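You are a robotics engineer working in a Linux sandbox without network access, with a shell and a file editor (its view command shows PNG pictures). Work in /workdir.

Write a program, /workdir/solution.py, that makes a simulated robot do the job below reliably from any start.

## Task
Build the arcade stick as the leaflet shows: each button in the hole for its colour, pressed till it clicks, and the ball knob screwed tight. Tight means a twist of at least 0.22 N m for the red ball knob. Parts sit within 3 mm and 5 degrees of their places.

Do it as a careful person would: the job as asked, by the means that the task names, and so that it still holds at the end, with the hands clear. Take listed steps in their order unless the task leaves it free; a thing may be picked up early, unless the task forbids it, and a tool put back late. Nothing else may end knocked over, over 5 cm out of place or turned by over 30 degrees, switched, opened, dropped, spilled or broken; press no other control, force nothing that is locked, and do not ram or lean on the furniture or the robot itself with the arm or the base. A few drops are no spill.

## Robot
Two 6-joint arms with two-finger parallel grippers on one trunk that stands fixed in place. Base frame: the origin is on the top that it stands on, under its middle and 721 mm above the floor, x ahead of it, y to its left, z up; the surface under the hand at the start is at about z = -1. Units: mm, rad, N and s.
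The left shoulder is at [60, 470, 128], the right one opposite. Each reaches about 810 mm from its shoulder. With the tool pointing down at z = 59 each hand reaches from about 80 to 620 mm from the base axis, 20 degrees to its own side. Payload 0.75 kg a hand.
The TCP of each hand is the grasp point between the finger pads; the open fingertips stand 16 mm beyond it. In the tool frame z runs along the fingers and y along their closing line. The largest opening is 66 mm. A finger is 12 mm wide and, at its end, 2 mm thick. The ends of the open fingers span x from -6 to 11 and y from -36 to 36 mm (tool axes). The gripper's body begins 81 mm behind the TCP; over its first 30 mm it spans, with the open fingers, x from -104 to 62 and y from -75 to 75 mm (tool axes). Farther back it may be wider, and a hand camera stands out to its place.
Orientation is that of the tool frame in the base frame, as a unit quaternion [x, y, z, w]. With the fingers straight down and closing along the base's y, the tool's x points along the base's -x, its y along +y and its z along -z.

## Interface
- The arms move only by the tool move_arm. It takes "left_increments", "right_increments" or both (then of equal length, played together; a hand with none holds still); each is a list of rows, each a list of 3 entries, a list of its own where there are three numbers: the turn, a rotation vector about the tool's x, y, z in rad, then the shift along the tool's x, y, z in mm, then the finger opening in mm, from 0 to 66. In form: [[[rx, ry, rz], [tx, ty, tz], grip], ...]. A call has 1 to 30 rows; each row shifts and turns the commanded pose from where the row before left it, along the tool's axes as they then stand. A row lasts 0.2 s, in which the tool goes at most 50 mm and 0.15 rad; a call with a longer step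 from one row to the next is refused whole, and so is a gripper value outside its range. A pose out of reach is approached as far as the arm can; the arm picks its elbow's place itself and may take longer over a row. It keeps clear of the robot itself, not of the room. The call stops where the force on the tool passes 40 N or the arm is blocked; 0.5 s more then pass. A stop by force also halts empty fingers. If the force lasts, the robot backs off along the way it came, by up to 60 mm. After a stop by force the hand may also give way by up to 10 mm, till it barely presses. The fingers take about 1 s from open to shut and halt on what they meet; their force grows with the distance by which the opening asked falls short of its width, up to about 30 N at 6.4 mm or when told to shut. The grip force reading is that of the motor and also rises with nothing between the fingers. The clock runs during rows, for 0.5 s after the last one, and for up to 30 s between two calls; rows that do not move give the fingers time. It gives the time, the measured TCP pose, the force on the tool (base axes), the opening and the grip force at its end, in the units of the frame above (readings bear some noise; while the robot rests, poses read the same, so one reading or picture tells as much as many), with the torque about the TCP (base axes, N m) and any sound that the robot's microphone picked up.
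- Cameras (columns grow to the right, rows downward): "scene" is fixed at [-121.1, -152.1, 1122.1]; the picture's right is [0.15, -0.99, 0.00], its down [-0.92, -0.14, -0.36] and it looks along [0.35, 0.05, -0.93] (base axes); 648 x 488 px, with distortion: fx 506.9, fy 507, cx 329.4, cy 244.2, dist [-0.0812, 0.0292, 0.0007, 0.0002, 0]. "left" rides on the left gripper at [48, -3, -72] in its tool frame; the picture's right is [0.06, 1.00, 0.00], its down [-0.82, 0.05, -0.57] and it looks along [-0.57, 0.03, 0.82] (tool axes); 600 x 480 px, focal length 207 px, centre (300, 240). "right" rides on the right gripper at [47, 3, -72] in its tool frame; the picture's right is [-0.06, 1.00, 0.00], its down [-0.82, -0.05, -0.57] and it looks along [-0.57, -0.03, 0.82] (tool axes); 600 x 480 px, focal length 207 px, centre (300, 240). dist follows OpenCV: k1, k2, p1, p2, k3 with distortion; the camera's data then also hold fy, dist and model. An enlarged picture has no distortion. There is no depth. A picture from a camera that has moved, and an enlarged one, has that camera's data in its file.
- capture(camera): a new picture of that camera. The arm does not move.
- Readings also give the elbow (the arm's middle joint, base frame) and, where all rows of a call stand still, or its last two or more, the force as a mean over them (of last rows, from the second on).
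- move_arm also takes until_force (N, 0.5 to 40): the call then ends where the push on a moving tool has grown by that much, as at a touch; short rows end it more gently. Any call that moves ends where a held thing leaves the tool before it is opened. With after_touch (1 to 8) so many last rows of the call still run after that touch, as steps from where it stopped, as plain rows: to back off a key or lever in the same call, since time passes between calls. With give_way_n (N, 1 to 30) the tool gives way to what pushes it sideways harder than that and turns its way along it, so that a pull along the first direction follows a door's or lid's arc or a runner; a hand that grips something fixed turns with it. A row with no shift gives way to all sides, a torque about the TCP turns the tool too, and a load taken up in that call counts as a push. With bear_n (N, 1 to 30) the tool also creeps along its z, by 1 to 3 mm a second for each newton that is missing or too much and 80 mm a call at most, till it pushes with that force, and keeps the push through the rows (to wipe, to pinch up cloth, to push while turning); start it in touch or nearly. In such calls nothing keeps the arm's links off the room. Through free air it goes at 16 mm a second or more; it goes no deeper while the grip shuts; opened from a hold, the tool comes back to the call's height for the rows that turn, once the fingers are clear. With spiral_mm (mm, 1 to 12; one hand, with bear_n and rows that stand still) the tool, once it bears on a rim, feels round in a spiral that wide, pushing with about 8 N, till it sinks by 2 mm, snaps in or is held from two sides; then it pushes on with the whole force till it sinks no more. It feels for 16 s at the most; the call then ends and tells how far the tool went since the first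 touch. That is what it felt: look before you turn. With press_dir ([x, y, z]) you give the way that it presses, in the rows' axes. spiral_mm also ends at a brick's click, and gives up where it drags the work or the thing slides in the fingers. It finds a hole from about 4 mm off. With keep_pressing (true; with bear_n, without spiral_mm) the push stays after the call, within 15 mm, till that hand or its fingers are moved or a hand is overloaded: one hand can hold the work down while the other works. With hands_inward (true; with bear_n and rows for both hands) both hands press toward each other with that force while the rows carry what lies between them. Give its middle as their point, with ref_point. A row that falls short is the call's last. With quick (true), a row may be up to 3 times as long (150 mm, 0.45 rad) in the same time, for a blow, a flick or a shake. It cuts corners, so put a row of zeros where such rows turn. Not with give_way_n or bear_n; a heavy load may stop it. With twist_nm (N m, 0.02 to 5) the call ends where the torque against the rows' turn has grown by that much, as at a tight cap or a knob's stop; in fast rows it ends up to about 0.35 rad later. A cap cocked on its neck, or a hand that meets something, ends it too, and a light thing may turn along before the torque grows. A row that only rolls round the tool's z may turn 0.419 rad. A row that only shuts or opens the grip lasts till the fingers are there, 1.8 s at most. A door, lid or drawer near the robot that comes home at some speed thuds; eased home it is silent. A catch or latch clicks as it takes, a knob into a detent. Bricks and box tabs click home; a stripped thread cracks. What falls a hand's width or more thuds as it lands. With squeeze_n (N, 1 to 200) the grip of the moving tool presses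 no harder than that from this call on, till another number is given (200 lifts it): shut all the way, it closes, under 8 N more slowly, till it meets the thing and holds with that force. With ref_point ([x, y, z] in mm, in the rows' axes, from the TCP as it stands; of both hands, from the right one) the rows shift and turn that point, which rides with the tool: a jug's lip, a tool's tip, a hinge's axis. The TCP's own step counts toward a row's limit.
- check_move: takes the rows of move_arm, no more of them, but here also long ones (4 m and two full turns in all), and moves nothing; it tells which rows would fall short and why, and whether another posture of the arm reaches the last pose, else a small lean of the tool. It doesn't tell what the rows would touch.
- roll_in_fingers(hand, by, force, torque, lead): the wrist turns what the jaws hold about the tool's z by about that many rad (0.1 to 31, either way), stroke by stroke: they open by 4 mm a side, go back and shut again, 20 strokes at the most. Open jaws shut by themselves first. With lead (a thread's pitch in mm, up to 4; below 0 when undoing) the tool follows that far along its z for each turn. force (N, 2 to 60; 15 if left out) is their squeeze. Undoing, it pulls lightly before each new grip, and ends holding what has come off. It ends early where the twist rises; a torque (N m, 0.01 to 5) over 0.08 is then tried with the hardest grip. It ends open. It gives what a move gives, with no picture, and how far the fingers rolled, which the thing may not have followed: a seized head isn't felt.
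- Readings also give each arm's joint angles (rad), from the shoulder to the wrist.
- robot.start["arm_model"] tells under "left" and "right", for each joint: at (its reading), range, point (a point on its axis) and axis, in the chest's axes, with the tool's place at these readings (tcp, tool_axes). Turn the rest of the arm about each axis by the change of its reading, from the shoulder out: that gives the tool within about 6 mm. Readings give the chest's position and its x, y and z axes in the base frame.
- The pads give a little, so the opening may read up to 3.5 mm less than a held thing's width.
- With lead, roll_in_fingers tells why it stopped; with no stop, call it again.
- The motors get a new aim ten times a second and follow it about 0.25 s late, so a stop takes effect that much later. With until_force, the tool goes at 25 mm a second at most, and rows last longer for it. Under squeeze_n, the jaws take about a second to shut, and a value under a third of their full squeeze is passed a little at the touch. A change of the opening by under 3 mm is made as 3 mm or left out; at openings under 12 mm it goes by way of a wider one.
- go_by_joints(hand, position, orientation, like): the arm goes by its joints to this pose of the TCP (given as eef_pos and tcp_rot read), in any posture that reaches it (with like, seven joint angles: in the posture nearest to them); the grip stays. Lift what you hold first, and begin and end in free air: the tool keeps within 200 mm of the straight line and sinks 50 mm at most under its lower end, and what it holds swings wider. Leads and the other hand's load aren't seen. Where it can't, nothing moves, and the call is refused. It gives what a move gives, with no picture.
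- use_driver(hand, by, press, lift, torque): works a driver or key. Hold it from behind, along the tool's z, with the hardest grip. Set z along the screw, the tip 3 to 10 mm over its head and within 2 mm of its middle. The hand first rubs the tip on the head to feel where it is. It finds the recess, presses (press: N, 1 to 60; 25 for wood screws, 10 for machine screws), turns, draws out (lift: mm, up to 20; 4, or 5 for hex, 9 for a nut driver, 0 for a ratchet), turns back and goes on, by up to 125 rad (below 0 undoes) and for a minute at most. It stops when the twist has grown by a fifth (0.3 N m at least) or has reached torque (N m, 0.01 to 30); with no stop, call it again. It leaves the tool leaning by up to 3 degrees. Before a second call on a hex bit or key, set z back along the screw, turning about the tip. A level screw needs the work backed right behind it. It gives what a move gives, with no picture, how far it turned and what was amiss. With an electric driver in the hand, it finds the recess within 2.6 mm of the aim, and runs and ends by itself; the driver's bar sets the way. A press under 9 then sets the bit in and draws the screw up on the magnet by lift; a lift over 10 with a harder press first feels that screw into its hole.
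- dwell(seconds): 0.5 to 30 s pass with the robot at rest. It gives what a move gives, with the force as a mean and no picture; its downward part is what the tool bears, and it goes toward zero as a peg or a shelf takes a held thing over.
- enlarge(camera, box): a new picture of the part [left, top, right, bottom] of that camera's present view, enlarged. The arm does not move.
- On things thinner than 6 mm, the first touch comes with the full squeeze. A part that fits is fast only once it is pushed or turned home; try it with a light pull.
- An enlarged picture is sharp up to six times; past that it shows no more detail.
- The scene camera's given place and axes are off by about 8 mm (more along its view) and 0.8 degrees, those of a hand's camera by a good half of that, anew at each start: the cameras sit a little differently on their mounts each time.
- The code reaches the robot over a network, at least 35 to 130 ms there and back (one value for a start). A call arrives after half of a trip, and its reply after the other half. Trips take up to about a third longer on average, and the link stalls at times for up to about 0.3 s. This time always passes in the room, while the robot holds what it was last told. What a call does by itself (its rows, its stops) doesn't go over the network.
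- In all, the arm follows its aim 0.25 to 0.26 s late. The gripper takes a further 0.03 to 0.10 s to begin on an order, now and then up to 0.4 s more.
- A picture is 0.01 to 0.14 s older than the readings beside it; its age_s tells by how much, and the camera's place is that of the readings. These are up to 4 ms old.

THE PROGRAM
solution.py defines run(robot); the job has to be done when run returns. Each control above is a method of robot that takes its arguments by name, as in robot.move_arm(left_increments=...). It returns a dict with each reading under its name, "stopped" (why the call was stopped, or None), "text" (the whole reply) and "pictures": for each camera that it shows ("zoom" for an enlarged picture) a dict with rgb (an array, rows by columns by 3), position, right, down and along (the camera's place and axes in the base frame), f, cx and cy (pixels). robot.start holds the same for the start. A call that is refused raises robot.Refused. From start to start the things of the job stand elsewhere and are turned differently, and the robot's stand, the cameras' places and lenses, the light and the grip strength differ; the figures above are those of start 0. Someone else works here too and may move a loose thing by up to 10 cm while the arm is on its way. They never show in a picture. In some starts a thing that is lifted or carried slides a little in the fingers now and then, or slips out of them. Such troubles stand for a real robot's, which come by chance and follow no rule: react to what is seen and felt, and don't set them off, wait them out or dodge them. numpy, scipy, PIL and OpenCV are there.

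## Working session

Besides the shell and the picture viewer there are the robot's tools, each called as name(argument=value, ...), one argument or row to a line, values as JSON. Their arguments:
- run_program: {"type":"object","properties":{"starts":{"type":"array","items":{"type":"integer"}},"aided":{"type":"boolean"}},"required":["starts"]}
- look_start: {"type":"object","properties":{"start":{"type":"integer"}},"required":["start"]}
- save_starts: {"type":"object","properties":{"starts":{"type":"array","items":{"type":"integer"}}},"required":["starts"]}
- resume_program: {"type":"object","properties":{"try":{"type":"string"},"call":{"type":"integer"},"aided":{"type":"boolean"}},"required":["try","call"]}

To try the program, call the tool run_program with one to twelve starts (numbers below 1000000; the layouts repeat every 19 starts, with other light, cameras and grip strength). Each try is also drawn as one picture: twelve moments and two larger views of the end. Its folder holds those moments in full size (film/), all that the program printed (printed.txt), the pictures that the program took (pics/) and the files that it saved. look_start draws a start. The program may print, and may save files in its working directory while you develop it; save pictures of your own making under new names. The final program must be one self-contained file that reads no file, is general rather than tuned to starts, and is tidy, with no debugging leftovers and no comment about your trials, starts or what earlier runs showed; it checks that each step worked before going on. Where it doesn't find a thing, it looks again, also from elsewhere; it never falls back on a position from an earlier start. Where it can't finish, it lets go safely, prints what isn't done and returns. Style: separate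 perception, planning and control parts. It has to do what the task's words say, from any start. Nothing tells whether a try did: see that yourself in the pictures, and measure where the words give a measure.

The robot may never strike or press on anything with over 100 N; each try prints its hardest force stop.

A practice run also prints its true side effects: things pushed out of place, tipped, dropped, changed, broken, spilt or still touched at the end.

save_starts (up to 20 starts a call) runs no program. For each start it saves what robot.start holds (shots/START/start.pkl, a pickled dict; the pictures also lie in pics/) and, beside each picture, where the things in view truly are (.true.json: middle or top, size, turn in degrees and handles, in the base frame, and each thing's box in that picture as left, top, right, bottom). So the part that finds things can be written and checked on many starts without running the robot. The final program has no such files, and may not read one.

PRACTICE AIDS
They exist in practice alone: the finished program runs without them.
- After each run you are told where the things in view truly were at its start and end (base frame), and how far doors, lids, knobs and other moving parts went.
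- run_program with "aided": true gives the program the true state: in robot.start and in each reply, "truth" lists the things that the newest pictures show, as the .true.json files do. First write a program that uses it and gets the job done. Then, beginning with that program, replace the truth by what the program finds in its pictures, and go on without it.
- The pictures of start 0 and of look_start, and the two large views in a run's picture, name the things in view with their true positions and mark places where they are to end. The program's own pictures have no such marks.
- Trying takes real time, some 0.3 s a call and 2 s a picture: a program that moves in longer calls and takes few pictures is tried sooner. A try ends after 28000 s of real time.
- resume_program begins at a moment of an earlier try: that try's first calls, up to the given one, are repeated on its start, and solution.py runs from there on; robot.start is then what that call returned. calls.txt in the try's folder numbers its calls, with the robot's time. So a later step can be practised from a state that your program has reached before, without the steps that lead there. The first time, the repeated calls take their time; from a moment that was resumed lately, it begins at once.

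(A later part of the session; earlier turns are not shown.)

```bash
cd /workdir/dev && cat src/20_percept.py | head -420
```

```text
# ======================================================================================
# Perception
# ======================================================================================

FREE = (30, 30, 30, 0.3, 0.3, 0.3)


def camera_pose(picture):
    axes = np.c_[picture["right"], picture["down"], picture["along"]]
    return frame(picture["position"], Rotation.from_matrix(axes).as_matrix())


class View:
    """A hand camera's picture in linear light, with what the arm read when it was taken."""

    def __init__(self, picture, pose, joints, opening, balance):
        self.light = ((picture["rgb"] / 255.0) ** 2.2 * balance).astype(np.float32)
        self.focal = picture["f"]
        self.centre = np.array([picture["cx"], picture["cy"]]) - 0.5
        self.pose, self.joints, self.opening = pose, joints, opening
        self.clear = np.zeros(self.light.shape[:2], np.uint8)
        self.clear[3:-3, 3:-3] = 1

    def pixels(self, points):
        local = carry(inverse(self.pose), points)
        return self.centre + self.focal * local[..., :2] / np.maximum(local[..., 2:], 1.0)

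    def on_level(self, pixels, height):
        """Where the rays through these pixels meet a level plane."""
        rays = np.c_[(pixels - self.centre) / self.focal, np.ones(len(pixels))]
        rays = rays @ self.pose[:3, :3].T
        return self.pose[:3, 3] + rays * (height - self.pose[2, 3]) / rays[:, 2:]

    def hide(self, points, convex=True):
        """Marks what lies behind the outline of these points as not seen."""
        outline = np.clip(self.pixels(points), -5000, 5000).round().astype(np.int32)
        outline = cv2.convexHull(outline) if convex else outline
        self.clear = self.clear.copy()
        cv2.fillPoly(self.clear, [outline], 0)
        cv2.polylines(self.clear, [outline], True, 0, 3 + int(self.focal / 100))


def sample(image, pixels):
    """Reads an image at a two-dimensional array of pixels."""
    pixels = np.clip(pixels, -5000, 5000).astype(np.float32)
    return cv2.remap(image, pixels, None, cv2.INTER_LINEAR, borderMode=cv2.BORDER_REPLICATE)


@dataclass
class Fit:
    """A pose from matching a shape's outline, with how many of its points showed and fitted."""

    pose: np.ndarray
    shown: int
    matched: int
    information: np.ndarray

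    @property
    def support(self):
        return self.matched / max(self.shown, 1)


def find_edges(view, shape, pose, reach):
    """Looks across each outline point for its edge in the picture, up to reach mm away.

    Gives the points (shape's frame), the planes through the camera in which their edges lie,
    the size of a pixel at them, and the number of points in sight.
    """
    to_camera = inverse(view.pose) @ pose
    eye = inverse(to_camera)[:3, 3]
    edges = shape.edges(eye, view)
    depth = carry(to_camera, edges.points)[:, 2]
    pixels = view.pixels(carry(pose, edges.points))
    shown = (depth > 15) & (sample(view.clear, pixels[None])[0] > 0)
    if not shown.any():
        return np.empty((0, 3)), np.empty((0, 4)), np.empty(0), 0
    edges, pixels, grain = edges.only(shown), pixels[shown], depth[shown] / view.focal

    normals = np.cross(edges.tangents, edges.points - eye)
    normals *= np.sign((normals * edges.outward).sum(1, keepdims=True))
    across = unit((normals @ to_camera[:3, :3].T)[:, :2])
    along = across[:, ::-1] * (1, -1)
    span = np.maximum(reach / grain, 1.5)[:, None]
    width = int(min(span.max(), 80) + 3)
    steps = np.arange(-width, width + 0.1, 0.5)
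    probes = pixels[:, None] + steps[:, None] * across[:, None]
    colours = sum(sample(view.light, probes + k * along[:, None]) for k in (-1, 0, 1)) / 3
    # A wide search on a coloured part goes by hue, so as not to end on an edge of its shading.
    by_hue = (edges.tint.max(1) > 0) & (edges.tint.sum(1) < 0) & (span[:, 0] > 7)
    colours[by_hue] /= colours[by_hue].mean(-1, keepdims=True) + 0.1
    likeness = (colours * edges.tint[:, None]).sum(-1)
    fall = cv2.filter2D(likeness, -1, np.array([[0.5, 1, 1, 0, -1, -1, -0.5]]) / 2.5)
    contrast = fall / (cv2.blur(colours.mean(-1), (7, 1)) + 0.04)

    peaks = (fall >= np.roll(fall, 1, 1)) & (fall > np.roll(fall, -1, 1)) & (contrast > 0.12)
    peaks &= (abs(steps) <= np.minimum(span, width - 1)) & (sample(view.clear, probes) > 0)
    merit = peaks * np.sqrt(abs(fall * contrast)) * np.exp(-0.5 * (steps / span) ** 2)
    rows = np.flatnonzero(merit.any(1))
    best = merit[rows].argmax(1)
    before, top, after = (fall[rows, best + k] for k in (-1, 0, 1))
    shift = steps[best] + 0.25 * (before - after) / (before - 2 * top + after)

    found = (pixels[rows] + shift[:, None] * across[rows] - view.centre) / view.focal
    planes = unit(np.c_[across[rows], -(across[rows] * found).sum(1)]) @ view.pose[:3, :3].T
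    return edges.points[rows], np.c_[planes, -planes @ view.pose[:3, 3]], grain[rows], shown.sum()


def fit_outline(views, shape, guess, doubt, reaches=(4, 2, 1), pivot=(0, 0, 0)):
    """Moves a shape onto its edges in the views.

    doubt gives the guess's uncertainty along and about the shape's own axes, at the pivot.
    """
    origin, back = guess @ frame(pivot), frame(-np.array(pivot, float))
    prior = np.diag(1 / np.maximum(doubt, 1e-6) ** 2)
    pose, information, shown, matched = origin, prior, 0, 0
    for reach in reaches:
        found = [find_edges(view, shape, pose @ back, reach) for view in views]
        points, planes, grain = (np.concatenate([f[k] for f in found]) for k in range(3))
        shown, points = sum(f[3] for f in found), carry(back, points)
        noise = np.hypot(0.3 * grain, 0.1)
        for slack in (reach / 2, reach / 4, reach / 8, reach / 8):
            normals = planes[:, :3] @ pose[:3, :3]
            gaps = (carry(pose, points) * planes[:, :3]).sum(1) + planes[:, 3]
            weights = 1 / (3 * noise) ** 2 / (1 + gaps ** 2 / (noise ** 2 + slack ** 2)) ** 1.5
            jacobian = np.c_[normals, np.cross(points, normals)]
            information = (jacobian.T * weights) @ jacobian + prior
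            step = -np.linalg.solve(information, jacobian.T @ (weights * gaps)
                                    + prior @ six(inverse(origin) @ pose))
            pose = pose @ frame(step[:3], step[3:])
            matched = int((abs(gaps) < 2.5 * noise).sum())
    return Fit(pose @ back, shown, matched, information)


def top_view(view, height, step, slant=0.8):
    """The picture laid flat on a level plane: each cell's place, colour and visibility."""
    xs, ys = np.meshgrid(np.arange(20, 620, step), np.arange(-560, 560, step))
    places = np.dstack([xs, ys, np.full(xs.shape, height)])
    pixels = view.pixels(places)
    steep = unit(view.pose[:3, 3] - places)[..., 2] > np.cos(slant)
    return places, sample(view.light, pixels), (sample(view.clear, pixels) > 0) & steep


def spots(mask, places, least, most):
    """Middles of the compact patches whose area in square mm lies between two bounds."""
    step = places[0, 1, 0] - places[0, 0, 0]
    _, _, stats, middles = cv2.connectedComponentsWithStats(mask.astype(np.uint8))
    area = stats[:, 4] * step ** 2
    good = (area > least) & (area < most) & (stats[:, 4] > 0.3 * stats[:, 2:4].max(1) ** 2)
    return (middles[good] * step + places[0, 0, :2]) @ (1, 1j)


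def case_guesses(view, height, scale, leeway):
    """Matches dark spots to the holes and bright ones to the arrows round the shaft.

    Gives, best first, the matched places on the case and where they lie on the plane.
    """
    places, colours, seen = top_view(view, height, 1.5, 1.05)
    bright, pale = colours.max(-1), colours.min(-1)
    around = cv2.morphologyEx(bright, cv2.MORPH_CLOSE, np.ones((29, 29)))
    beneath = cv2.morphologyEx(pale, cv2.MORPH_OPEN, np.ones((11, 11)))
    found = [spots(seen & (bright < 0.15 * around), places, 140, 1100),
             spots(seen & (pale > 1.6 * beneath + 0.02), places, 15, 130)]
    drawn = [np.array([place for place, _ in HOLES]) @ (scale, scale * 1j),
             np.mean(ARROWS, 1)[:, :2] @ (scale, scale * 1j)]
    pairs = [[(4, 6), (8, 10), (5, 7), (9, 11), (4, 9), (6, 11), (0, 5), (3, 6)],
             [(k, (k + 3) % 8) for k in range(8)]]
    maps = [(p, (q - p) / (model[j] - model[i]), model[i])
            for marks, model, chosen in zip(found, drawn, pairs) for i, j in chosen
            for p, q in itertools.permutations(marks, 2)
            if abs(abs(q - p) / abs(model[j] - model[i]) - 1) < leeway]
    model, marks = np.concatenate(drawn), np.concatenate(found)
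    unlike = np.not_equal.outer(np.arange(len(model)) < len(HOLES),
                                np.arange(len(marks)) < len(found[0]))
    guesses = {}
    for origin, turn, anchor in maps:
        misses = abs((origin + turn * (model - anchor))[:, None] - marks) + 100 * unlike
        allowed = 3 + leeway / 4 * abs(model - anchor)
        hit = misses.min(1) < allowed
        if hit.sum() >= 5:
            nearest = misses.argmin(1)[hit]
            merit = (1 - 0.5 * misses.min(1) / allowed)[hit].sum()
            guesses[hit.tobytes(), nearest.tobytes()] = (merit, model[hit], marks[nearest])
    return [guess[1:] for guess in sorted(guesses.values(), key=lambda guess: -guess[0])]


def find_case_freely(view):
    """The nominal case in a view whose own pose is only roughly known, or None."""
    fits = []
    for model, marks in case_guesses(view, CASE_HEIGHT - 5, 1.0, 0.28)[:3]:
        pixels = view.pixels(np.c_[marks.real, marks.imag, np.full(len(marks), CASE_HEIGHT - 5)])
        _, turn, shift = cv2.solvePnP(np.c_[model.real, model.imag, np.zeros(len(model))],
                                      (pixels - view.centre) / view.focal, np.eye(3), None,
                                      flags=cv2.SOLVEPNP_SQPNP)
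        guess = view.pose @ frame(shift.ravel(), turn.ravel())
        fits.append(fit_outline([view], CaseShape(1.0), guess, FREE, (8, 8, 4, 2, 1)))
    fits = [fit for fit in fits if fit.matched > 150 and fit.support > 0.6 and tilt(fit.pose) < 0.3]
    return max(fits, key=lambda fit: fit.matched, default=None)


def fit_fingers(views, mount):
    """The tool's pose in the camera's frame, from the fingers at several openings."""
    for view in views:
        view.pose = np.eye(4)
    doubt = (6, 6, 8, 0.02, 0.02, 0.02)
    guesses = [inverse(frame((x, y, 0)) @ mount) for x in (-6, 0, 6) for y in (-5, 5)]
    fits = [fit_outline(views, FingerShape, guess, doubt, (6, 4, 2, 1, 0.5), mount[:3, 3])
            for guess in guesses]
    return max(fits, key=lambda fit: fit.matched)


def plate_balance(view, case):
    """Channel gains that make the plate a neutral grey of brightness 1."""
    us, vs = np.meshgrid(np.linspace(-130, 130, 40), np.linspace(-90, 90, 30))
    pixels = view.pixels(carry(case, np.dstack([us, vs, 0 * us])))
    grey = np.median(sample(view.light, pixels)[sample(view.clear, pixels) > 0], axis=0)
    return 1 / grey


@dataclass
class Calibration:
    offsets: np.ndarray
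    mount: np.ndarray
    case: np.ndarray
    scale: float
    misfit: np.ndarray


def calibrate(chain, fingers, sightings):
    """Finds the joints' zero errors, the camera's mount, and the case's place and size.

    sightings holds joint readings, the nominal case's pose in the camera, and a number that
    changes where the case has been moved.
    """
    units = np.array([1, 1, 1, 1e-3, 1e-3, 1e-3])
    stays = sorted({stay for _, _, stay in sightings})
    starts = {stay: chain.pose_at(joints) @ inverse(fingers.pose) @ seen
              for joints, seen, stay in sightings}
    pivot = frame(inverse(fingers.pose)[:3, 3])
    firmness = np.linalg.cholesky(fingers.information).T * units / 2

    def unpack(x):
        change = x[6:12] * units
        mount = inverse(fingers.pose @ pivot @ frame(change[:3], change[3:]) @ inverse(pivot))
        cases = {stay: frame((*(starts[stay][:2, 3] + own[:2]), CASE_HEIGHT + x[13]),
                             (bearing(starts[stay][:, 0]) + own[2] / 1000) * UP)
                 for stay, own in zip(stays, x[14:].reshape(-1, 3))}
        return x[:6] / 1000, mount, cases, 1 + x[12] / 1000

    def misfits(x):
        offsets, mount, cases, scale = unpack(x)
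        rows = []
        for joints, seen, stay in sightings:
            case = chain.pose_at(joints + offsets) @ mount @ frame(seen[:3, 3] * scale, seen[:3, :3])
            rows.append(six(inverse(cases[stay]) @ case) / (0.3, 0.3, 0.4, 2e-3, 2e-3, 1.5e-3))
        return np.array(rows)

    def residuals(x):
        return np.r_[misfits(x).ravel(), x[:6] / (5, 40, 40, 40, 40, 40), firmness @ x[6:12]]

    x = least_squares(residuals, np.zeros(14 + 3 * len(stays))).x
    x = least_squares(residuals, x, loss="soft_l1", f_scale=2).x
    offsets, mount, cases, scale = unpack(x)
    return Calibration(offsets, mount, cases[stays[-1]], scale, abs(misfits(x)).max(1))


@dataclass(eq=False)
class Item:
    """A part as it was last seen."""

    kind: Kind
    pose: np.ndarray
    merit: float = 1.0

    @property
    def middle(self):
        return carry(self.pose, self.kind.shape.height / 2 * UP)

    def hull(self):
        return carry(self.pose, self.kind.shape.hull())


@dataclass
class Scene:
    """What is known of the bench."""

    case: np.ndarray
    scale: float
    loose: list = field(default_factory=list)
    fitted: list = field(default_factory=list)

    @property
    def table(self):
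        return self.case[2, 3] - CASE_HEIGHT * self.scale

    @property
    def board(self):
        return self.table + BOARD_THICKNESS * self.scale

    def place_of(self, step, height):
        return self.case @ frame((*step.place, height))

    def assembled(self):
        return [Item(step.kind, self.place_of(step, step.seat)) for step in self.fitted]

    def over_plate(self, point, margin=0.0):
        return (abs(carry(inverse(self.case), point)[:2]) < np.multiply(PLATE_HALF, self.scale)
                + margin).all()

    def openings(self):
        """Outlines of the plate's holes."""
        return [carry(self.case, Edges.bore(np.r_[place, 0], radius, UP).points * self.scale)
                for place, radius in HOLES]


def coloured(colour, light):
    return COLOURS[colour][1](*np.moveaxis(light, -1, 0))


def judged(view, kind, fit):
    """A fit as an item; its merit tells how well outline and colour agree with the picture."""
    item = Item(kind, fit.pose)
    outline = kind.shape.edges(carry(inverse(fit.pose), view.pose[:3, 3]), view).points
    spokes = carry(fit.pose, outline) - item.middle
    pixels = view.pixels(item.middle + np.array([0.45, 0.65, 0.85])[:, None, None] * spokes)
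    inside = coloured(kind.colour, sample(view.light, pixels))[sample(view.clear, pixels) > 0]
    support = fit.matched / max(fit.shown, 0.6 * len(outline), 1)
    item.merit = support * min(1.0, inside.sum() / (0.6 * inside.size + 1))
    return item


def colour_spots(view, kind, height):
    """Pixels at which a patch of this kind's colour and width stands out."""
    step = 2.0
    places, colours, seen = top_view(view, height, step)
    width = kind.shape.radius / step
    mask = (coloured(kind.colour, colours) & seen).astype(np.float32)
    likeness = colours @ kind.shape.tint if kind.colour == "white" else mask
    stands_out = (cv2.GaussianBlur(likeness, None, 0.55 * width)
                  - cv2.GaussianBlur(likeness, None, 1.3 * width))
    peaks = stands_out == cv2.dilate(stands_out, np.ones((int(width) * 2 - 1,) * 2))
    peaks &= (stands_out > 0.07) & (cv2.GaussianBlur(mask, None, 0.5 * width) > 0.35)
    return view.pixels(places[peaks][np.argsort(-stands_out[peaks])[:12]])


def fit_resting(view, kind, guess, reaches=(8, 4, 2, 1)):
    """Fits a part that rests on something, so that it can only shift and turn about the vertical."""
    upward = abs(guess[2, :3])
    turns = 0.3 * upward * ((1, 1, 1) if kind.role == "rest" else (1, 1, 0))
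    doubt = np.r_[15 - 13.5 * upward, turns]
    return judged(view, kind, fit_outline([view], kind.shape, guess, doubt, reaches,
                                          kind.shape.height / 2 * UP))


def bar_guesses(view, kind, floor):
    """Poses of the wrist rest at which it covers the most of its colour."""
    step = 2.0
    places, colours, seen = top_view(view, floor + kind.shape.height * 0.7, step)
    around = cv2.morphologyEx(colours[..., 1], cv2.MORPH_CLOSE, np.ones((25, 25)))
    mask = (coloured(kind.colour, colours) & seen & (colours[..., 1] < 0.6 * around)).astype(np.float32)
    offsets = np.dstack(np.meshgrid(*[np.arange(-40, 41) * step] * 2))
    guesses = []
    for angle in np.linspace(0, np.pi, 30, endpoint=False):
        outside = (abs(offsets @ rotation(angle * UP)[:2, :2]) - kind.shape.size[:2] / 2).max(-1)
        stencil = (outside < 0) - 0.5 * ((outside > 3) & (outside < 10))
        cover = cv2.filter2D(mask, -1, stencil / (outside < 0).sum())
        place = places.reshape(-1, 3)[cover.argmax()]
        guesses.append((cover.max(), frame((*place[:2], floor), angle * UP)))
    return [pose for cover, pose in sorted(guesses, key=lambda g: -g[0])[:3] if cover > 0.25]


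def round_guesses(view, kind, floor, pixel):
    """Poses of a turned part seen at a pixel: those on its foot, and those fallen over."""
    shape = kind.shape

    def resting(turn, height, share=0.5):
        point = view.on_level(pixel[None], floor + height)[0]
        return frame(point, turn) @ frame(-shape.height * share * UP)

    standing = [resting((0, 0, 0), shape.height * share + lift, share)
                for lift in {0, kind.stand} for share in (0.5, 0.9)]
    if kind.role in ("washer", "ball"):
        return standing, []
    return standing, [resting(rotation(angle * UP) @ rotation((0, np.pi / 2, 0)), shape.radius)
                      for angle in np.linspace(0, 2 * np.pi, 8, endpoint=False)]


def find_parts(view, scene, kinds, fallen=False):
    """The loose parts of these kinds that the view shows; fallen ones only if asked for."""
    bare = view.clear
    for outline in scene.openings() + [item.hull() for item in scene.assembled()]:
        view.hide(outline)
    seeds = {kind: colour_spots(view, kind, scene.board + 20) for kind in kinds
             if kind.role != "rest"}
    view.clear, plate, items = bare, scene.case[2, 3], []
    for kind in kinds:
        if kind.role == "rest":
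            items += [fit_resting(view, kind, guess) for floor in (scene.board, scene.table, plate)
                      for guess in bar_guesses(view, kind, floor)
                      if scene.over_plate(guess[:3, 3]) == (floor == plate)]
        for pixel in seeds.get(kind, ()):
            on_plate = scene.over_plate(view.on_level(pixel[None], plate + kind.shape.height / 2)[0])
            guesses = [round_guesses(view, kind, floor, pixel)
                       for floor in ([plate] if on_plate else [scene.board, scene.table])]
            fits = [fit_resting(view, kind, guess) for standing, _ in guesses for guess in standing]
            if fallen and max(fit.merit for fit in fits) < 0.85:
                fits += [fit_resting(view, kind, guess) for guess in guesses[0][1]]
            items += fits
    return distinct(item for item in items if item.merit > 0.6)


def distinct(items):
    """Of items that would take up the same room, the likeliest."""
    def likelihood(item):
        at_home = (item.pose[1, 3] > 0) == (item.kind.side == "left")
        return item.merit + 0.15 * at_home + 0.1 * (tilt(item.pose) < 0.3)

    kept = []
    for item in sorted(items, key=likelihood, reverse=True):
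```

```bash
cd /workdir/dev && sed -n 420,480p src/20_percept.py; cat src/30_plan.py src/40_control.py
```

```text
    for item in sorted(items, key=likelihood, reverse=True):
        if all(norm(item.middle - other.middle)
               > 0.85 * (item.kind.shape.radius + other.kind.shape.radius) for other in kept):
            kept.append(item)
    return kept


def refit_loose(view, scene, item):
    """An item as a near view shows it, standing on whichever floor suits its apparent size."""
    floors = [scene.case[2, 3]] if scene.over_plate(item.middle) else [scene.board, scene.table]
    foot, eye, fits = item.hull()[:, 2].min(), view.pose[:3, 3], []
    for floor, lift in itertools.product(floors, {0, item.kind.stand}):
        shift = (item.middle - eye) * (floor + lift - foot) / (item.middle - eye)[2]
        fits.append(fit_resting(view, item.kind, frame(shift) @ item.pose, (8, 4, 2, 1, 0.6)))
        fits.append(fit_resting(view, item.kind, raised(item.pose, shift[2]), (8, 4, 2, 1, 0.6)))
    return max(fits, key=lambda fit: fit.merit)


def refit_held(view, kind, tool, hold):
    """A part between the fingers: it can slide along them and swing about their closing line."""
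    turns = (0, 0, 0) if kind.role == "ball" else (0.02, 0.12, 0.02 * (kind.role == "rest"))
    best = None
    for slide, swing in itertools.product((0, 5, 10), (0, 0.3, -0.3)):
        waist = frame(kind.waist * UP)
        guess = raised(tool @ hold, -slide) @ waist @ frame(turn=(0, swing, 0)) @ inverse(waist)
        if swing and kind.role == "ball":
            continue
        item = judged(view, kind, fit_outline([view], kind.shape, guess, (3, 1, 3, *turns),
                                              (4, 2, 1, 0.6), kind.waist * UP))
        if best is None or item.merit > best.merit + 0.05:
            best = item
        if best.merit > 0.85:
            break
    return best


def refit_case(view, scene, guess, reaches=(5, 2, 1)):
    """The case as a calibrated camera shows it near a guess, or None."""
    bare = view.clear
    for step in scene.fitted:
        view.hide(Item(step.kind, guess @ frame((*step.place, step.seat))).hull())
    fit = fit_outline([view], CaseShape(scene.scale), guess, (8, 8, 0.7, 0.003, 0.003, 0.06), reaches)
    view.clear = bare
    return fit if fit.matched >= 40 and fit.support > 0.55 else None


def find_case_again(view, scene):
    """The case anywhere in a calibrated camera's view, or None."""
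    height, fits = scene.case[2, 3], []
    for model, marks in case_guesses(view, height, scene.scale, 0.06)[:12]:
        turn, shift = np.linalg.lstsq(np.c_[model, np.ones(len(model))], marks, rcond=None)[0]
        guess = frame((shift.real, shift.imag, height), np.angle(turn) * UP)
        fits.append(refit_case(view, scene, guess, (8, 4, 2, 1)))
    return max(filter(None, fits), key=lambda fit: fit.matched * fit.support, default=None)


# ======================================================================================
# Planning
# ======================================================================================

HOVER = 32.0            # a hand looks at a part from this far over its grip
CARRY_CLEARANCE = 16.0  # room left under a travelling hand or its load
STANDS = [((0, 0), 60, 700), ((60, 470), 75, 160), ((60, -470), 75, 160)]


@dataclass
class Grip:
    """How a hand takes or holds a part: the tool's heading and its lean against the part."""

    heading: float
    lean: float
    cost: float = 0.0


def column(centre, radius, low, high):
    """Points on an upright cylinder."""
    heights = np.linspace(low, high, int((high - low) / max(6, radius / 3)) + 2)
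    return RoundShape([(radius, z) for z in heights], DARK).hull() + (*centre[:2], 0)


def surface_points(item):
    if item.kind.role != "rest":
        return item.hull()
    grid = itertools.product(np.linspace(-0.5, 0.5, 29), np.linspace(-0.5, 0.5, 5), (0, 1))
    return carry(item.pose, np.array(list(grid)) * item.kind.shape.size)


def obstacles(scene, without=None):
    """What a hand must keep clear of, as one cloud of points for each thing."""
    scale, plate = scene.scale, scene.case[2, 3]
    grid = itertools.product(np.linspace(-1, 1, 49), np.linspace(-1, 1, 35), (0,))
    clouds = [carry(scene.case, np.array(list(grid)) * (*PLATE_HALF, 0) * scale)]
    for place, height in [(SHAFT, SHAFT_HEIGHT)] + [(pin, PIN_HEIGHT) for pin in PINS]:
        clouds.append(column(carry(scene.case, np.r_[place, 0] * scale), 4.5, plate,
                             plate + height * scale))
    return clouds + [surface_points(item) for item in scene.loose + scene.assembled()
                     if item is not without]


def room_round_hand(points, tool, opening):
    """About how far the nearest of the points is from the hand."""
    x, y, z = carry(inverse(tool), points).T
    up, out = FINGERTIP[2] - z, abs(y) - opening / 2
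    finger = np.max([-up, -out, (out - 1.9 - 0.44 * up) * 0.9, x - 8.7 - 0.2 * up,
                     (-1.1 - 0.38 * up - x) * 0.93, up - 100], axis=0)
    knuckle = np.max([42 - up, -out, out - 42, x - 22, -40 - x, up - 100], axis=0)
    body = np.max([97 - up, abs(y) - 78, x - 62, -104 - x, up - 220], axis=0)
    camera = np.max([72 - up, abs(y) - 28, x - 85, 20 - x, up - 140], axis=0)
    return min(finger.min(), knuckle.min(), body.min(), camera.min())


def crowding(clouds, tool, opening):
    """A cost that grows as the hand, here or on its way down, gets near things."""
    rooms = np.array([min(room_round_hand(cloud, raised(tool, height), opening) for height in (0, 25))
                      for cloud in clouds])
    stands = np.array([room_round_hand(column(centre, radius, 0, height), tool, WIDEST)
                       for centre, radius, height in STANDS])
    return (np.sum(np.exp(-np.maximum(rooms, -4) / 2.5)) * 6
            + np.sum(np.exp(-np.maximum(stands, -40) / 10)) * 6)


def radial_heading(arm, point):
    return bearing(point - arm.chain.shoulder)


def reaches(arm, pose):
    """Whether the arm gets there with its elbow still bent and its wrist off the stops."""
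    radial = radial_heading(arm, pose[:3, 3])
    roll = wrapped(bearing(np.cross(pose[:3, 1], UP)) - radial)
    joints = arm.joints_for(pose, np.array([-radial, 0.3, 1.4, 0, 1.4, roll]))
    return joints is not None and 0.42 < joints[2] < 2.9 and joints[4] > 0.35 and abs(joints[5]) < 2.4


def hold_for(kind, lean):
    """A part's pose in the tool frame when it is gripped as planned."""
    depth = max(kind.waist - kind.tips - 4.9 * abs(np.sin(lean)), 1.0) / np.cos(lean)
    along = 0.0 if kind.role == "ball" else FINGERTIP[0] - 0.1 * depth
    return (frame((along, 0, FINGERTIP[2] - depth))
            @ inverse(pointing_down(kind.waist * UP, 0, lean)))


def tool_for(position, heading, hold):
    """The tool's pose at which a held part stands upright at a position."""
    return frame(position, heading * UP) @ inverse(hold)


def headings_for(arm, kind, pose):
    if kind.role == "rest":
        return wrapped(bearing(pose[:, 0]) + np.array([0, np.pi]))
    return radial_heading(arm, pose[:3, 3]) + np.radians(np.arange(-120, 121, 10))


def best_grip(arm, kind, pose, hold, clouds, margin, rise, liked):
    """The heading at which a hand best holds an upright part at a pose, with its cost, or None.

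    The fingers open by margin beyond the part, and the hand has to reach rise mm over it.
    """
    options = []
    for heading in headings_for(arm, kind, pose):
        tool = tool_for(pose[:3, 3], heading, hold)
        if reaches(arm, tool) and reaches(arm, raised(tool, rise)):
            cost = crowding(clouds, tool, 2 * kind.shape.radius + margin)
            options.append((cost + 0.7 * wrapped(heading - liked) ** 2, heading))
    return min(options, default=None)


def pick_heading(arm, scene, item, lean):
    """The heading for taking an upright part, or None; the hand's bulk is kept off the far edge."""
    liked = (radial_heading(arm, item.middle) - 2 * arm.outward * np.pi / 2) / 3
    best = best_grip(arm, item.kind, item.pose, hold_for(item.kind, lean), obstacles(scene, item),
                     14, HOVER, liked)
    return best[1] if best and best[0] < 25 else None


def place_heading(arm, scene, kind, pose, hold, rise):
    best = best_grip(arm, kind, pose, hold, obstacles(scene), 8, rise,
                     radial_heading(arm, pose[:3, 3]))


def fitting_heading(arm, scene, step, hold):
    return place_heading(arm, scene, step.kind, scene.place_of(step, step.seat + 1), hold,
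                         step.entry - step.seat + 18)


def plan_direct(arms, scene, item, step, leans):
    """An arm and a grip that take the item straight to its place, or None."""
    for lean, arm in itertools.product(leans, arms):
        heading = pick_heading(arm, scene, item, lean)
        if heading is not None and fitting_heading(arm, scene, step,
                                                   hold_for(item.kind, lean)) is not None:
            return arm, Grip(heading, lean)
    return None


def free_spot(arms, scene, item):
    """A bare place on the plate for putting an item down within reach of the arms."""
    things = np.vstack(obstacles(scene, item)[1:] + scene.openings())[:, :2]

    def cost(spot):
        room = norm(things - spot[:2], axis=1).min() - item.kind.shape.radius
        stretch = max(norm((spot - arm.chain.shoulder)[:2]) for arm in arms)
        return max(stretch, 500) / 40 + 30 * np.exp(-room / 8)

    places = itertools.product(np.arange(-115, 116, 10), np.arange(-72, 73, 8), (0,))
    return frame(min(carry(scene.case, np.array(list(places)) * scene.scale), key=cost))


def looking_at(arm, target, distance, heading, lean=0.0, ahead=0.12):
    """A tool pose whose camera has the target the angle ahead off the tool's axis."""
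    tool = pointing_down((0, 0, 0), heading, lean)
    tool = tool @ frame(-arm.mount[:3, 3] - distance * np.array([-np.sin(ahead), 0, np.cos(ahead)]))
    axis = unit(np.cross(target - arm.chain.shoulder, UP))
    poses = [frame(target, swing * axis) @ tool for swing in np.arange(0, 1, 0.08)]
    return next((pose for pose in poses if reaches(arm, raised(pose, 15))), None)


def within_reach(arm, pose):
    """The pose, drawn in toward the shoulder as far as it must be."""
    inward = unit((arm.chain.shoulder - pose[:3, 3]) * (1, 1, 0))
    poses = [frame(inward * pull) @ pose for pull in range(0, 200, 4)]
    return next((near for near in poses if reaches(arm, near)), pose)


def route(arm, scene, goal, load=None):
    """Waypoints to a goal that take the hand and its load over whatever is on the way."""
    start = arm.pose
    lowest = carry(start, FINGERTIP)[2] - 3
    width = 55.0
    if load:
        lowest = min(lowest, load.hull()[:, 2].min())
        width = max(width, norm((load.hull() - start[:3, 3])[:, :2], axis=1).max() + 15)
    points = np.vstack(obstacles(scene))
    way, offsets = (goal - start)[:2, 3], points[:, :2] - start[:2, 3]
    shares = np.clip(offsets @ way / (way @ way + 1e-9), 0, 1)
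    near = norm(offsets - shares[:, None] * way, axis=1) < width
    top = points[near, 2].max(initial=scene.board + 36 * scene.scale)
    height = top + CARRY_CLEARANCE + start[2, 3] - lowest
    return [within_reach(arm, at_height(pose, height)) for pose in (start, goal)
            if pose[2, 3] < height - 2] + [goal]


# ======================================================================================
# Control
# ======================================================================================

class Setback(Exception):
    """A step did not work; it may be tried again."""


class Arm:
    """One arm with its gripper and camera, moved in calibrated coordinates.

    Each joint trails its command by a band that depends on the way it last turned. The arm
    keeps track of the command, learns these bands and leads the joints by them.
    """

    STIFFNESS = np.array([300.0, 250.0, 540.0, 130.0, 130.0, 60.0])  # N m per rad
    MARGIN = np.array([1.5, 5, 4, 0, 0, 0]) / 1000                # doubt of the bands' edges

    def __init__(self, robot, side):
        self.robot, self.side = robot, side
        self.outward = 1 if side == "left" else -1
        self.chain = Chain(robot.start["arm_model"][side], np.round(robot.start["chest position"]))
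        self.offsets = np.zeros(6)
        self.balance = np.full(3, 4.0)
        self.command = self.chain.tool
        self.grip = min(WIDEST, robot.start[side + "_opening"])
        self.play_band = np.array([[-3, -27, -16, -1.5, -4.5, -4.5], [3, 2, 1.5, 1.5, 6, 4.5]]) / 1000
        self.sounds = ""
        self.load = None
        self._read(robot.start)
        picture = robot.start["pictures"][side]
        self.mount = inverse(self.chain.tool) @ camera_pose(picture)
        self.lens = np.array([picture["f"], picture["cx"], picture["cy"]])

    def _read(self, reply):
        self.reply = reply
        joints = np.array(reply[self.side + "_joint angles"])[Chain.JOINTS]
        tool, jacobian = self.chain.solve(joints)
        self.joints = joints + np.linalg.pinv(jacobian[:3]) @ (reply[self.side + "_eef_pos"]
                                                               - tool[:3, 3])
        self.opening = reply[self.side + "_opening"]
        self.sounds += f" {reply.get('heard', '')}"
        self.force = np.array(reply.get(self.side + "_mean force", reply[self.side + "_force"]))

    @property
    def pose(self):
        return self.chain.pose_at(self.joints + self.offsets)

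    @property
    def lead(self):
        """How far each joint's command is ahead of the joint."""
        commanded = self.chain.joints_for(self.command, self.joints)
        return np.zeros(6) if commanded is None else commanded - self.joints

    def bands(self, joints):
        """The leads at which the joints turn back and on; the shoulder's grow with its load."""
        return self.play_band - np.outer((0.023, 0.006), np.eye(6)[1]) * np.sin(joints[1])

    def joints_for(self, pose, guess=None):
        joints = self.chain.joints_for(pose, (self.joints if guess is None else guess) + self.offsets)
        return None if joints is None else joints - self.offsets

    def look(self, box=None, fingers=False):
        """A new picture, enlarged if a box is given; the fingers are masked unless wanted."""
        if box is None:
            picture = self.robot.capture(camera=self.side)["pictures"][self.side]
        else:
            picture = self.robot.enlarge(camera=self.side, box=box)["pictures"]["zoom"]
        view = View(picture, self.pose @ self.mount, self.joints, self.opening, self.balance)
        if not fingers:
            for outline in finger_outlines(self.opening):
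                view.hide(carry(self.pose, outline), convex=False)
        return view

    def look_closely(self, points, margin):
        """An enlarged picture that shows the points with so many mm round them."""
        local = carry(inverse(self.pose @ self.mount), points)
        pixels = self.lens[1:] + self.lens[0] * local[:, :2] / np.maximum(local[:, 2:], 20)
        size = np.ptp(pixels, axis=0) + 2 * margin * self.lens[0] / local[:, 2].mean()
        half = np.clip(max(size / (600, 480)), 0.25, 0.9) * np.array([300, 240])
        middle = np.clip((pixels.min(0) + pixels.max(0)) / 2, half, (600, 480) - half)
        return self.look(np.r_[middle - half, middle + half].round().astype(int).tolist())

    def play(self, commands, pause=0, **options):
        """Sends commanded poses as rows; tells whether they ran without a stop."""
        poses = [self.command]
        for goal in commands:
            start, step = poses[-1], six(inverse(poses[-1]) @ goal)
            count = int(max(norm(step[:3]) / 48, norm(step[3:]) / 0.145)) + 1
            poses += [between(start, goal, (k + 1) / count) for k in range(count)]
        poses += poses[-1:] * pause
        for first in range(0, len(poses) - 1, 30):
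            batch = poses[first:first + 31]
            steps = [six(inverse(a) @ b) for a, b in zip(batch, batch[1:])]
            rows = [[step[3:].round(7).tolist(), step[:3].round(5).tolist(), float(self.grip)]
                    for step in steps]
            self._read(self.robot.move_arm(**{self.side + "_increments": rows}, **options))
            self.command = batch[-1]
            if self.reply["stopped"]:
                self.rebase()
                return False
        return True

    def follow(self, path, pause=0, **options):
        """Sends commanded joint angles."""
        return self.play([self.chain.pose_at(joints) for joints in path], pause, **options)

    def move(self, *goals, step=36.0, pause=0, grip=None):
        """Goes through the goals on straight lines in free air, by at most step mm a row."""
        start, joints, lead = self.pose, self.joints, self.lead
        path, run = [], np.zeros(6)
        for goal in goals:
            way = six(inverse(start) @ goal)
            count = int(max(norm(way[:3]) / step, norm(way[3:]) / 0.12)) + 1
            for k in range(count):
                following = self.joints_for(between(start, goal, (k + 1) / count), joints)
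                if following is None:
                    raise Setback(f"a pose is out of the {self.side} arm's reach")
                turn, joints, bands = following - joints, following, self.bands(following)
                run = np.where(run * turn > 0, run + turn, turn)
                lead = np.clip(lead + turn / 0.002 * (bands[1] - bands[0]), *bands)
                path.append(joints + lead)
            start = goal
        self.grip = self.grip if grip is None else float(np.clip(grip, 0, WIDEST))
        if not self.follow(path, pause):
            raise Setback(f"the {self.side} arm was stopped on its way")
        short = np.clip(joints - self.joints, -0.005, 0.005)
        self.play_band += 0.1 * short * np.array([run < -0.02, run > 0.02])

    def levers(self, point):
        """How a point of the tool shifts, and the tool turns, for a turn of each joint."""
        tool, jacobian = self.chain.solve(self.joints + self.offsets)
        jacobian[:3] += np.cross(jacobian[3:].T, tool[:3, :3] @ point).T
        return jacobian

    def miss(self, goal, point):
        return carry(goal, point) - carry(self.pose, point)

    def step_down(self, drop, goal, point, gain=0.7, pause=0):
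        """Lowers the hand, while waist and wrist swing a point of the tool toward its goal.

        The joints stick and slip, so they follow a small correction only as part of a real move.
        """
        levers = self.levers(point)
        turn = np.linalg.solve(levers, (0, 0, -drop, 0, 0, 0))
        steering = np.r_[self.miss(goal, point)[:2], six(goal @ inverse(self.pose))[5]]
        turn[[0, 4, 5]] += gain * np.linalg.solve(levers[[0, 1, 5]][:, [0, 4, 5]], steering)
        low, high = self.bands(self.joints) + np.outer((1, -1), self.MARGIN)
        lead = self.lead
        swing = np.r_[turn[0], max(turn[1], 0), turn[2], 0, 0, 0] / 0.0015 * abs(high - low)
        lead = np.clip(lead + swing, np.minimum(lead, low), np.maximum(lead, high))
        shares = np.linspace(0, 1, int(drop / 8) + 2)
        return self.follow([self.joints + lead + share * turn for share in shares], pause)

    def lower(self, goal, point, step=5.0, touch=10.0):
        """Steps down to a goal; tells whether it got there without bearing on something."""
        for _ in range(12):
            gap = -self.miss(goal, point)[2]
            if gap < 1.0:
                return True
            if not self.step_down(gap / max(round(gap / step), 1), goal, point) or self.force[2] > touch:
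                break
        return False

    def push(self, force, point=FINGERTIP):
        """Makes a hand in touch bear down harder by about this force."""
        turn = -force * self.levers(point)[2] / 1000 / self.STIFFNESS
        return self.follow([self.joints + self.lead + turn * share for share in (0.5, 1)], pause=2)

    def relax(self):
        """Takes the load off the motors, so that the hand rests where it is."""
        self.follow([self.joints + self.bands(self.joints).mean(0)])

    def open_to(self, opening, **options):
        self.grip = float(np.clip(opening, 0, WIDEST))
        self.play([], pause=2, **options)

    def rebase(self):
        """Sets the command anew where the arm stands, after calls that leave it unknown."""
        pose = self.chain.pose_at(self.joints + self.bands(self.joints).mean(0))
        self._read(self.robot.go_by_joints(
            hand=self.side, position=pose[:3, 3].tolist(),
            orientation=Rotation.from_matrix(pose[:3, :3]).as_quat().tolist(),
            like=list(self.reply[self.side + "_joint angles"])))
        self.command = pose

    def roll(self, **options):
        self._read(self.robot.roll_in_fingers(hand=self.side, **options))
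        self.grip = min(self.opening, WIDEST)
        return self.reply
```

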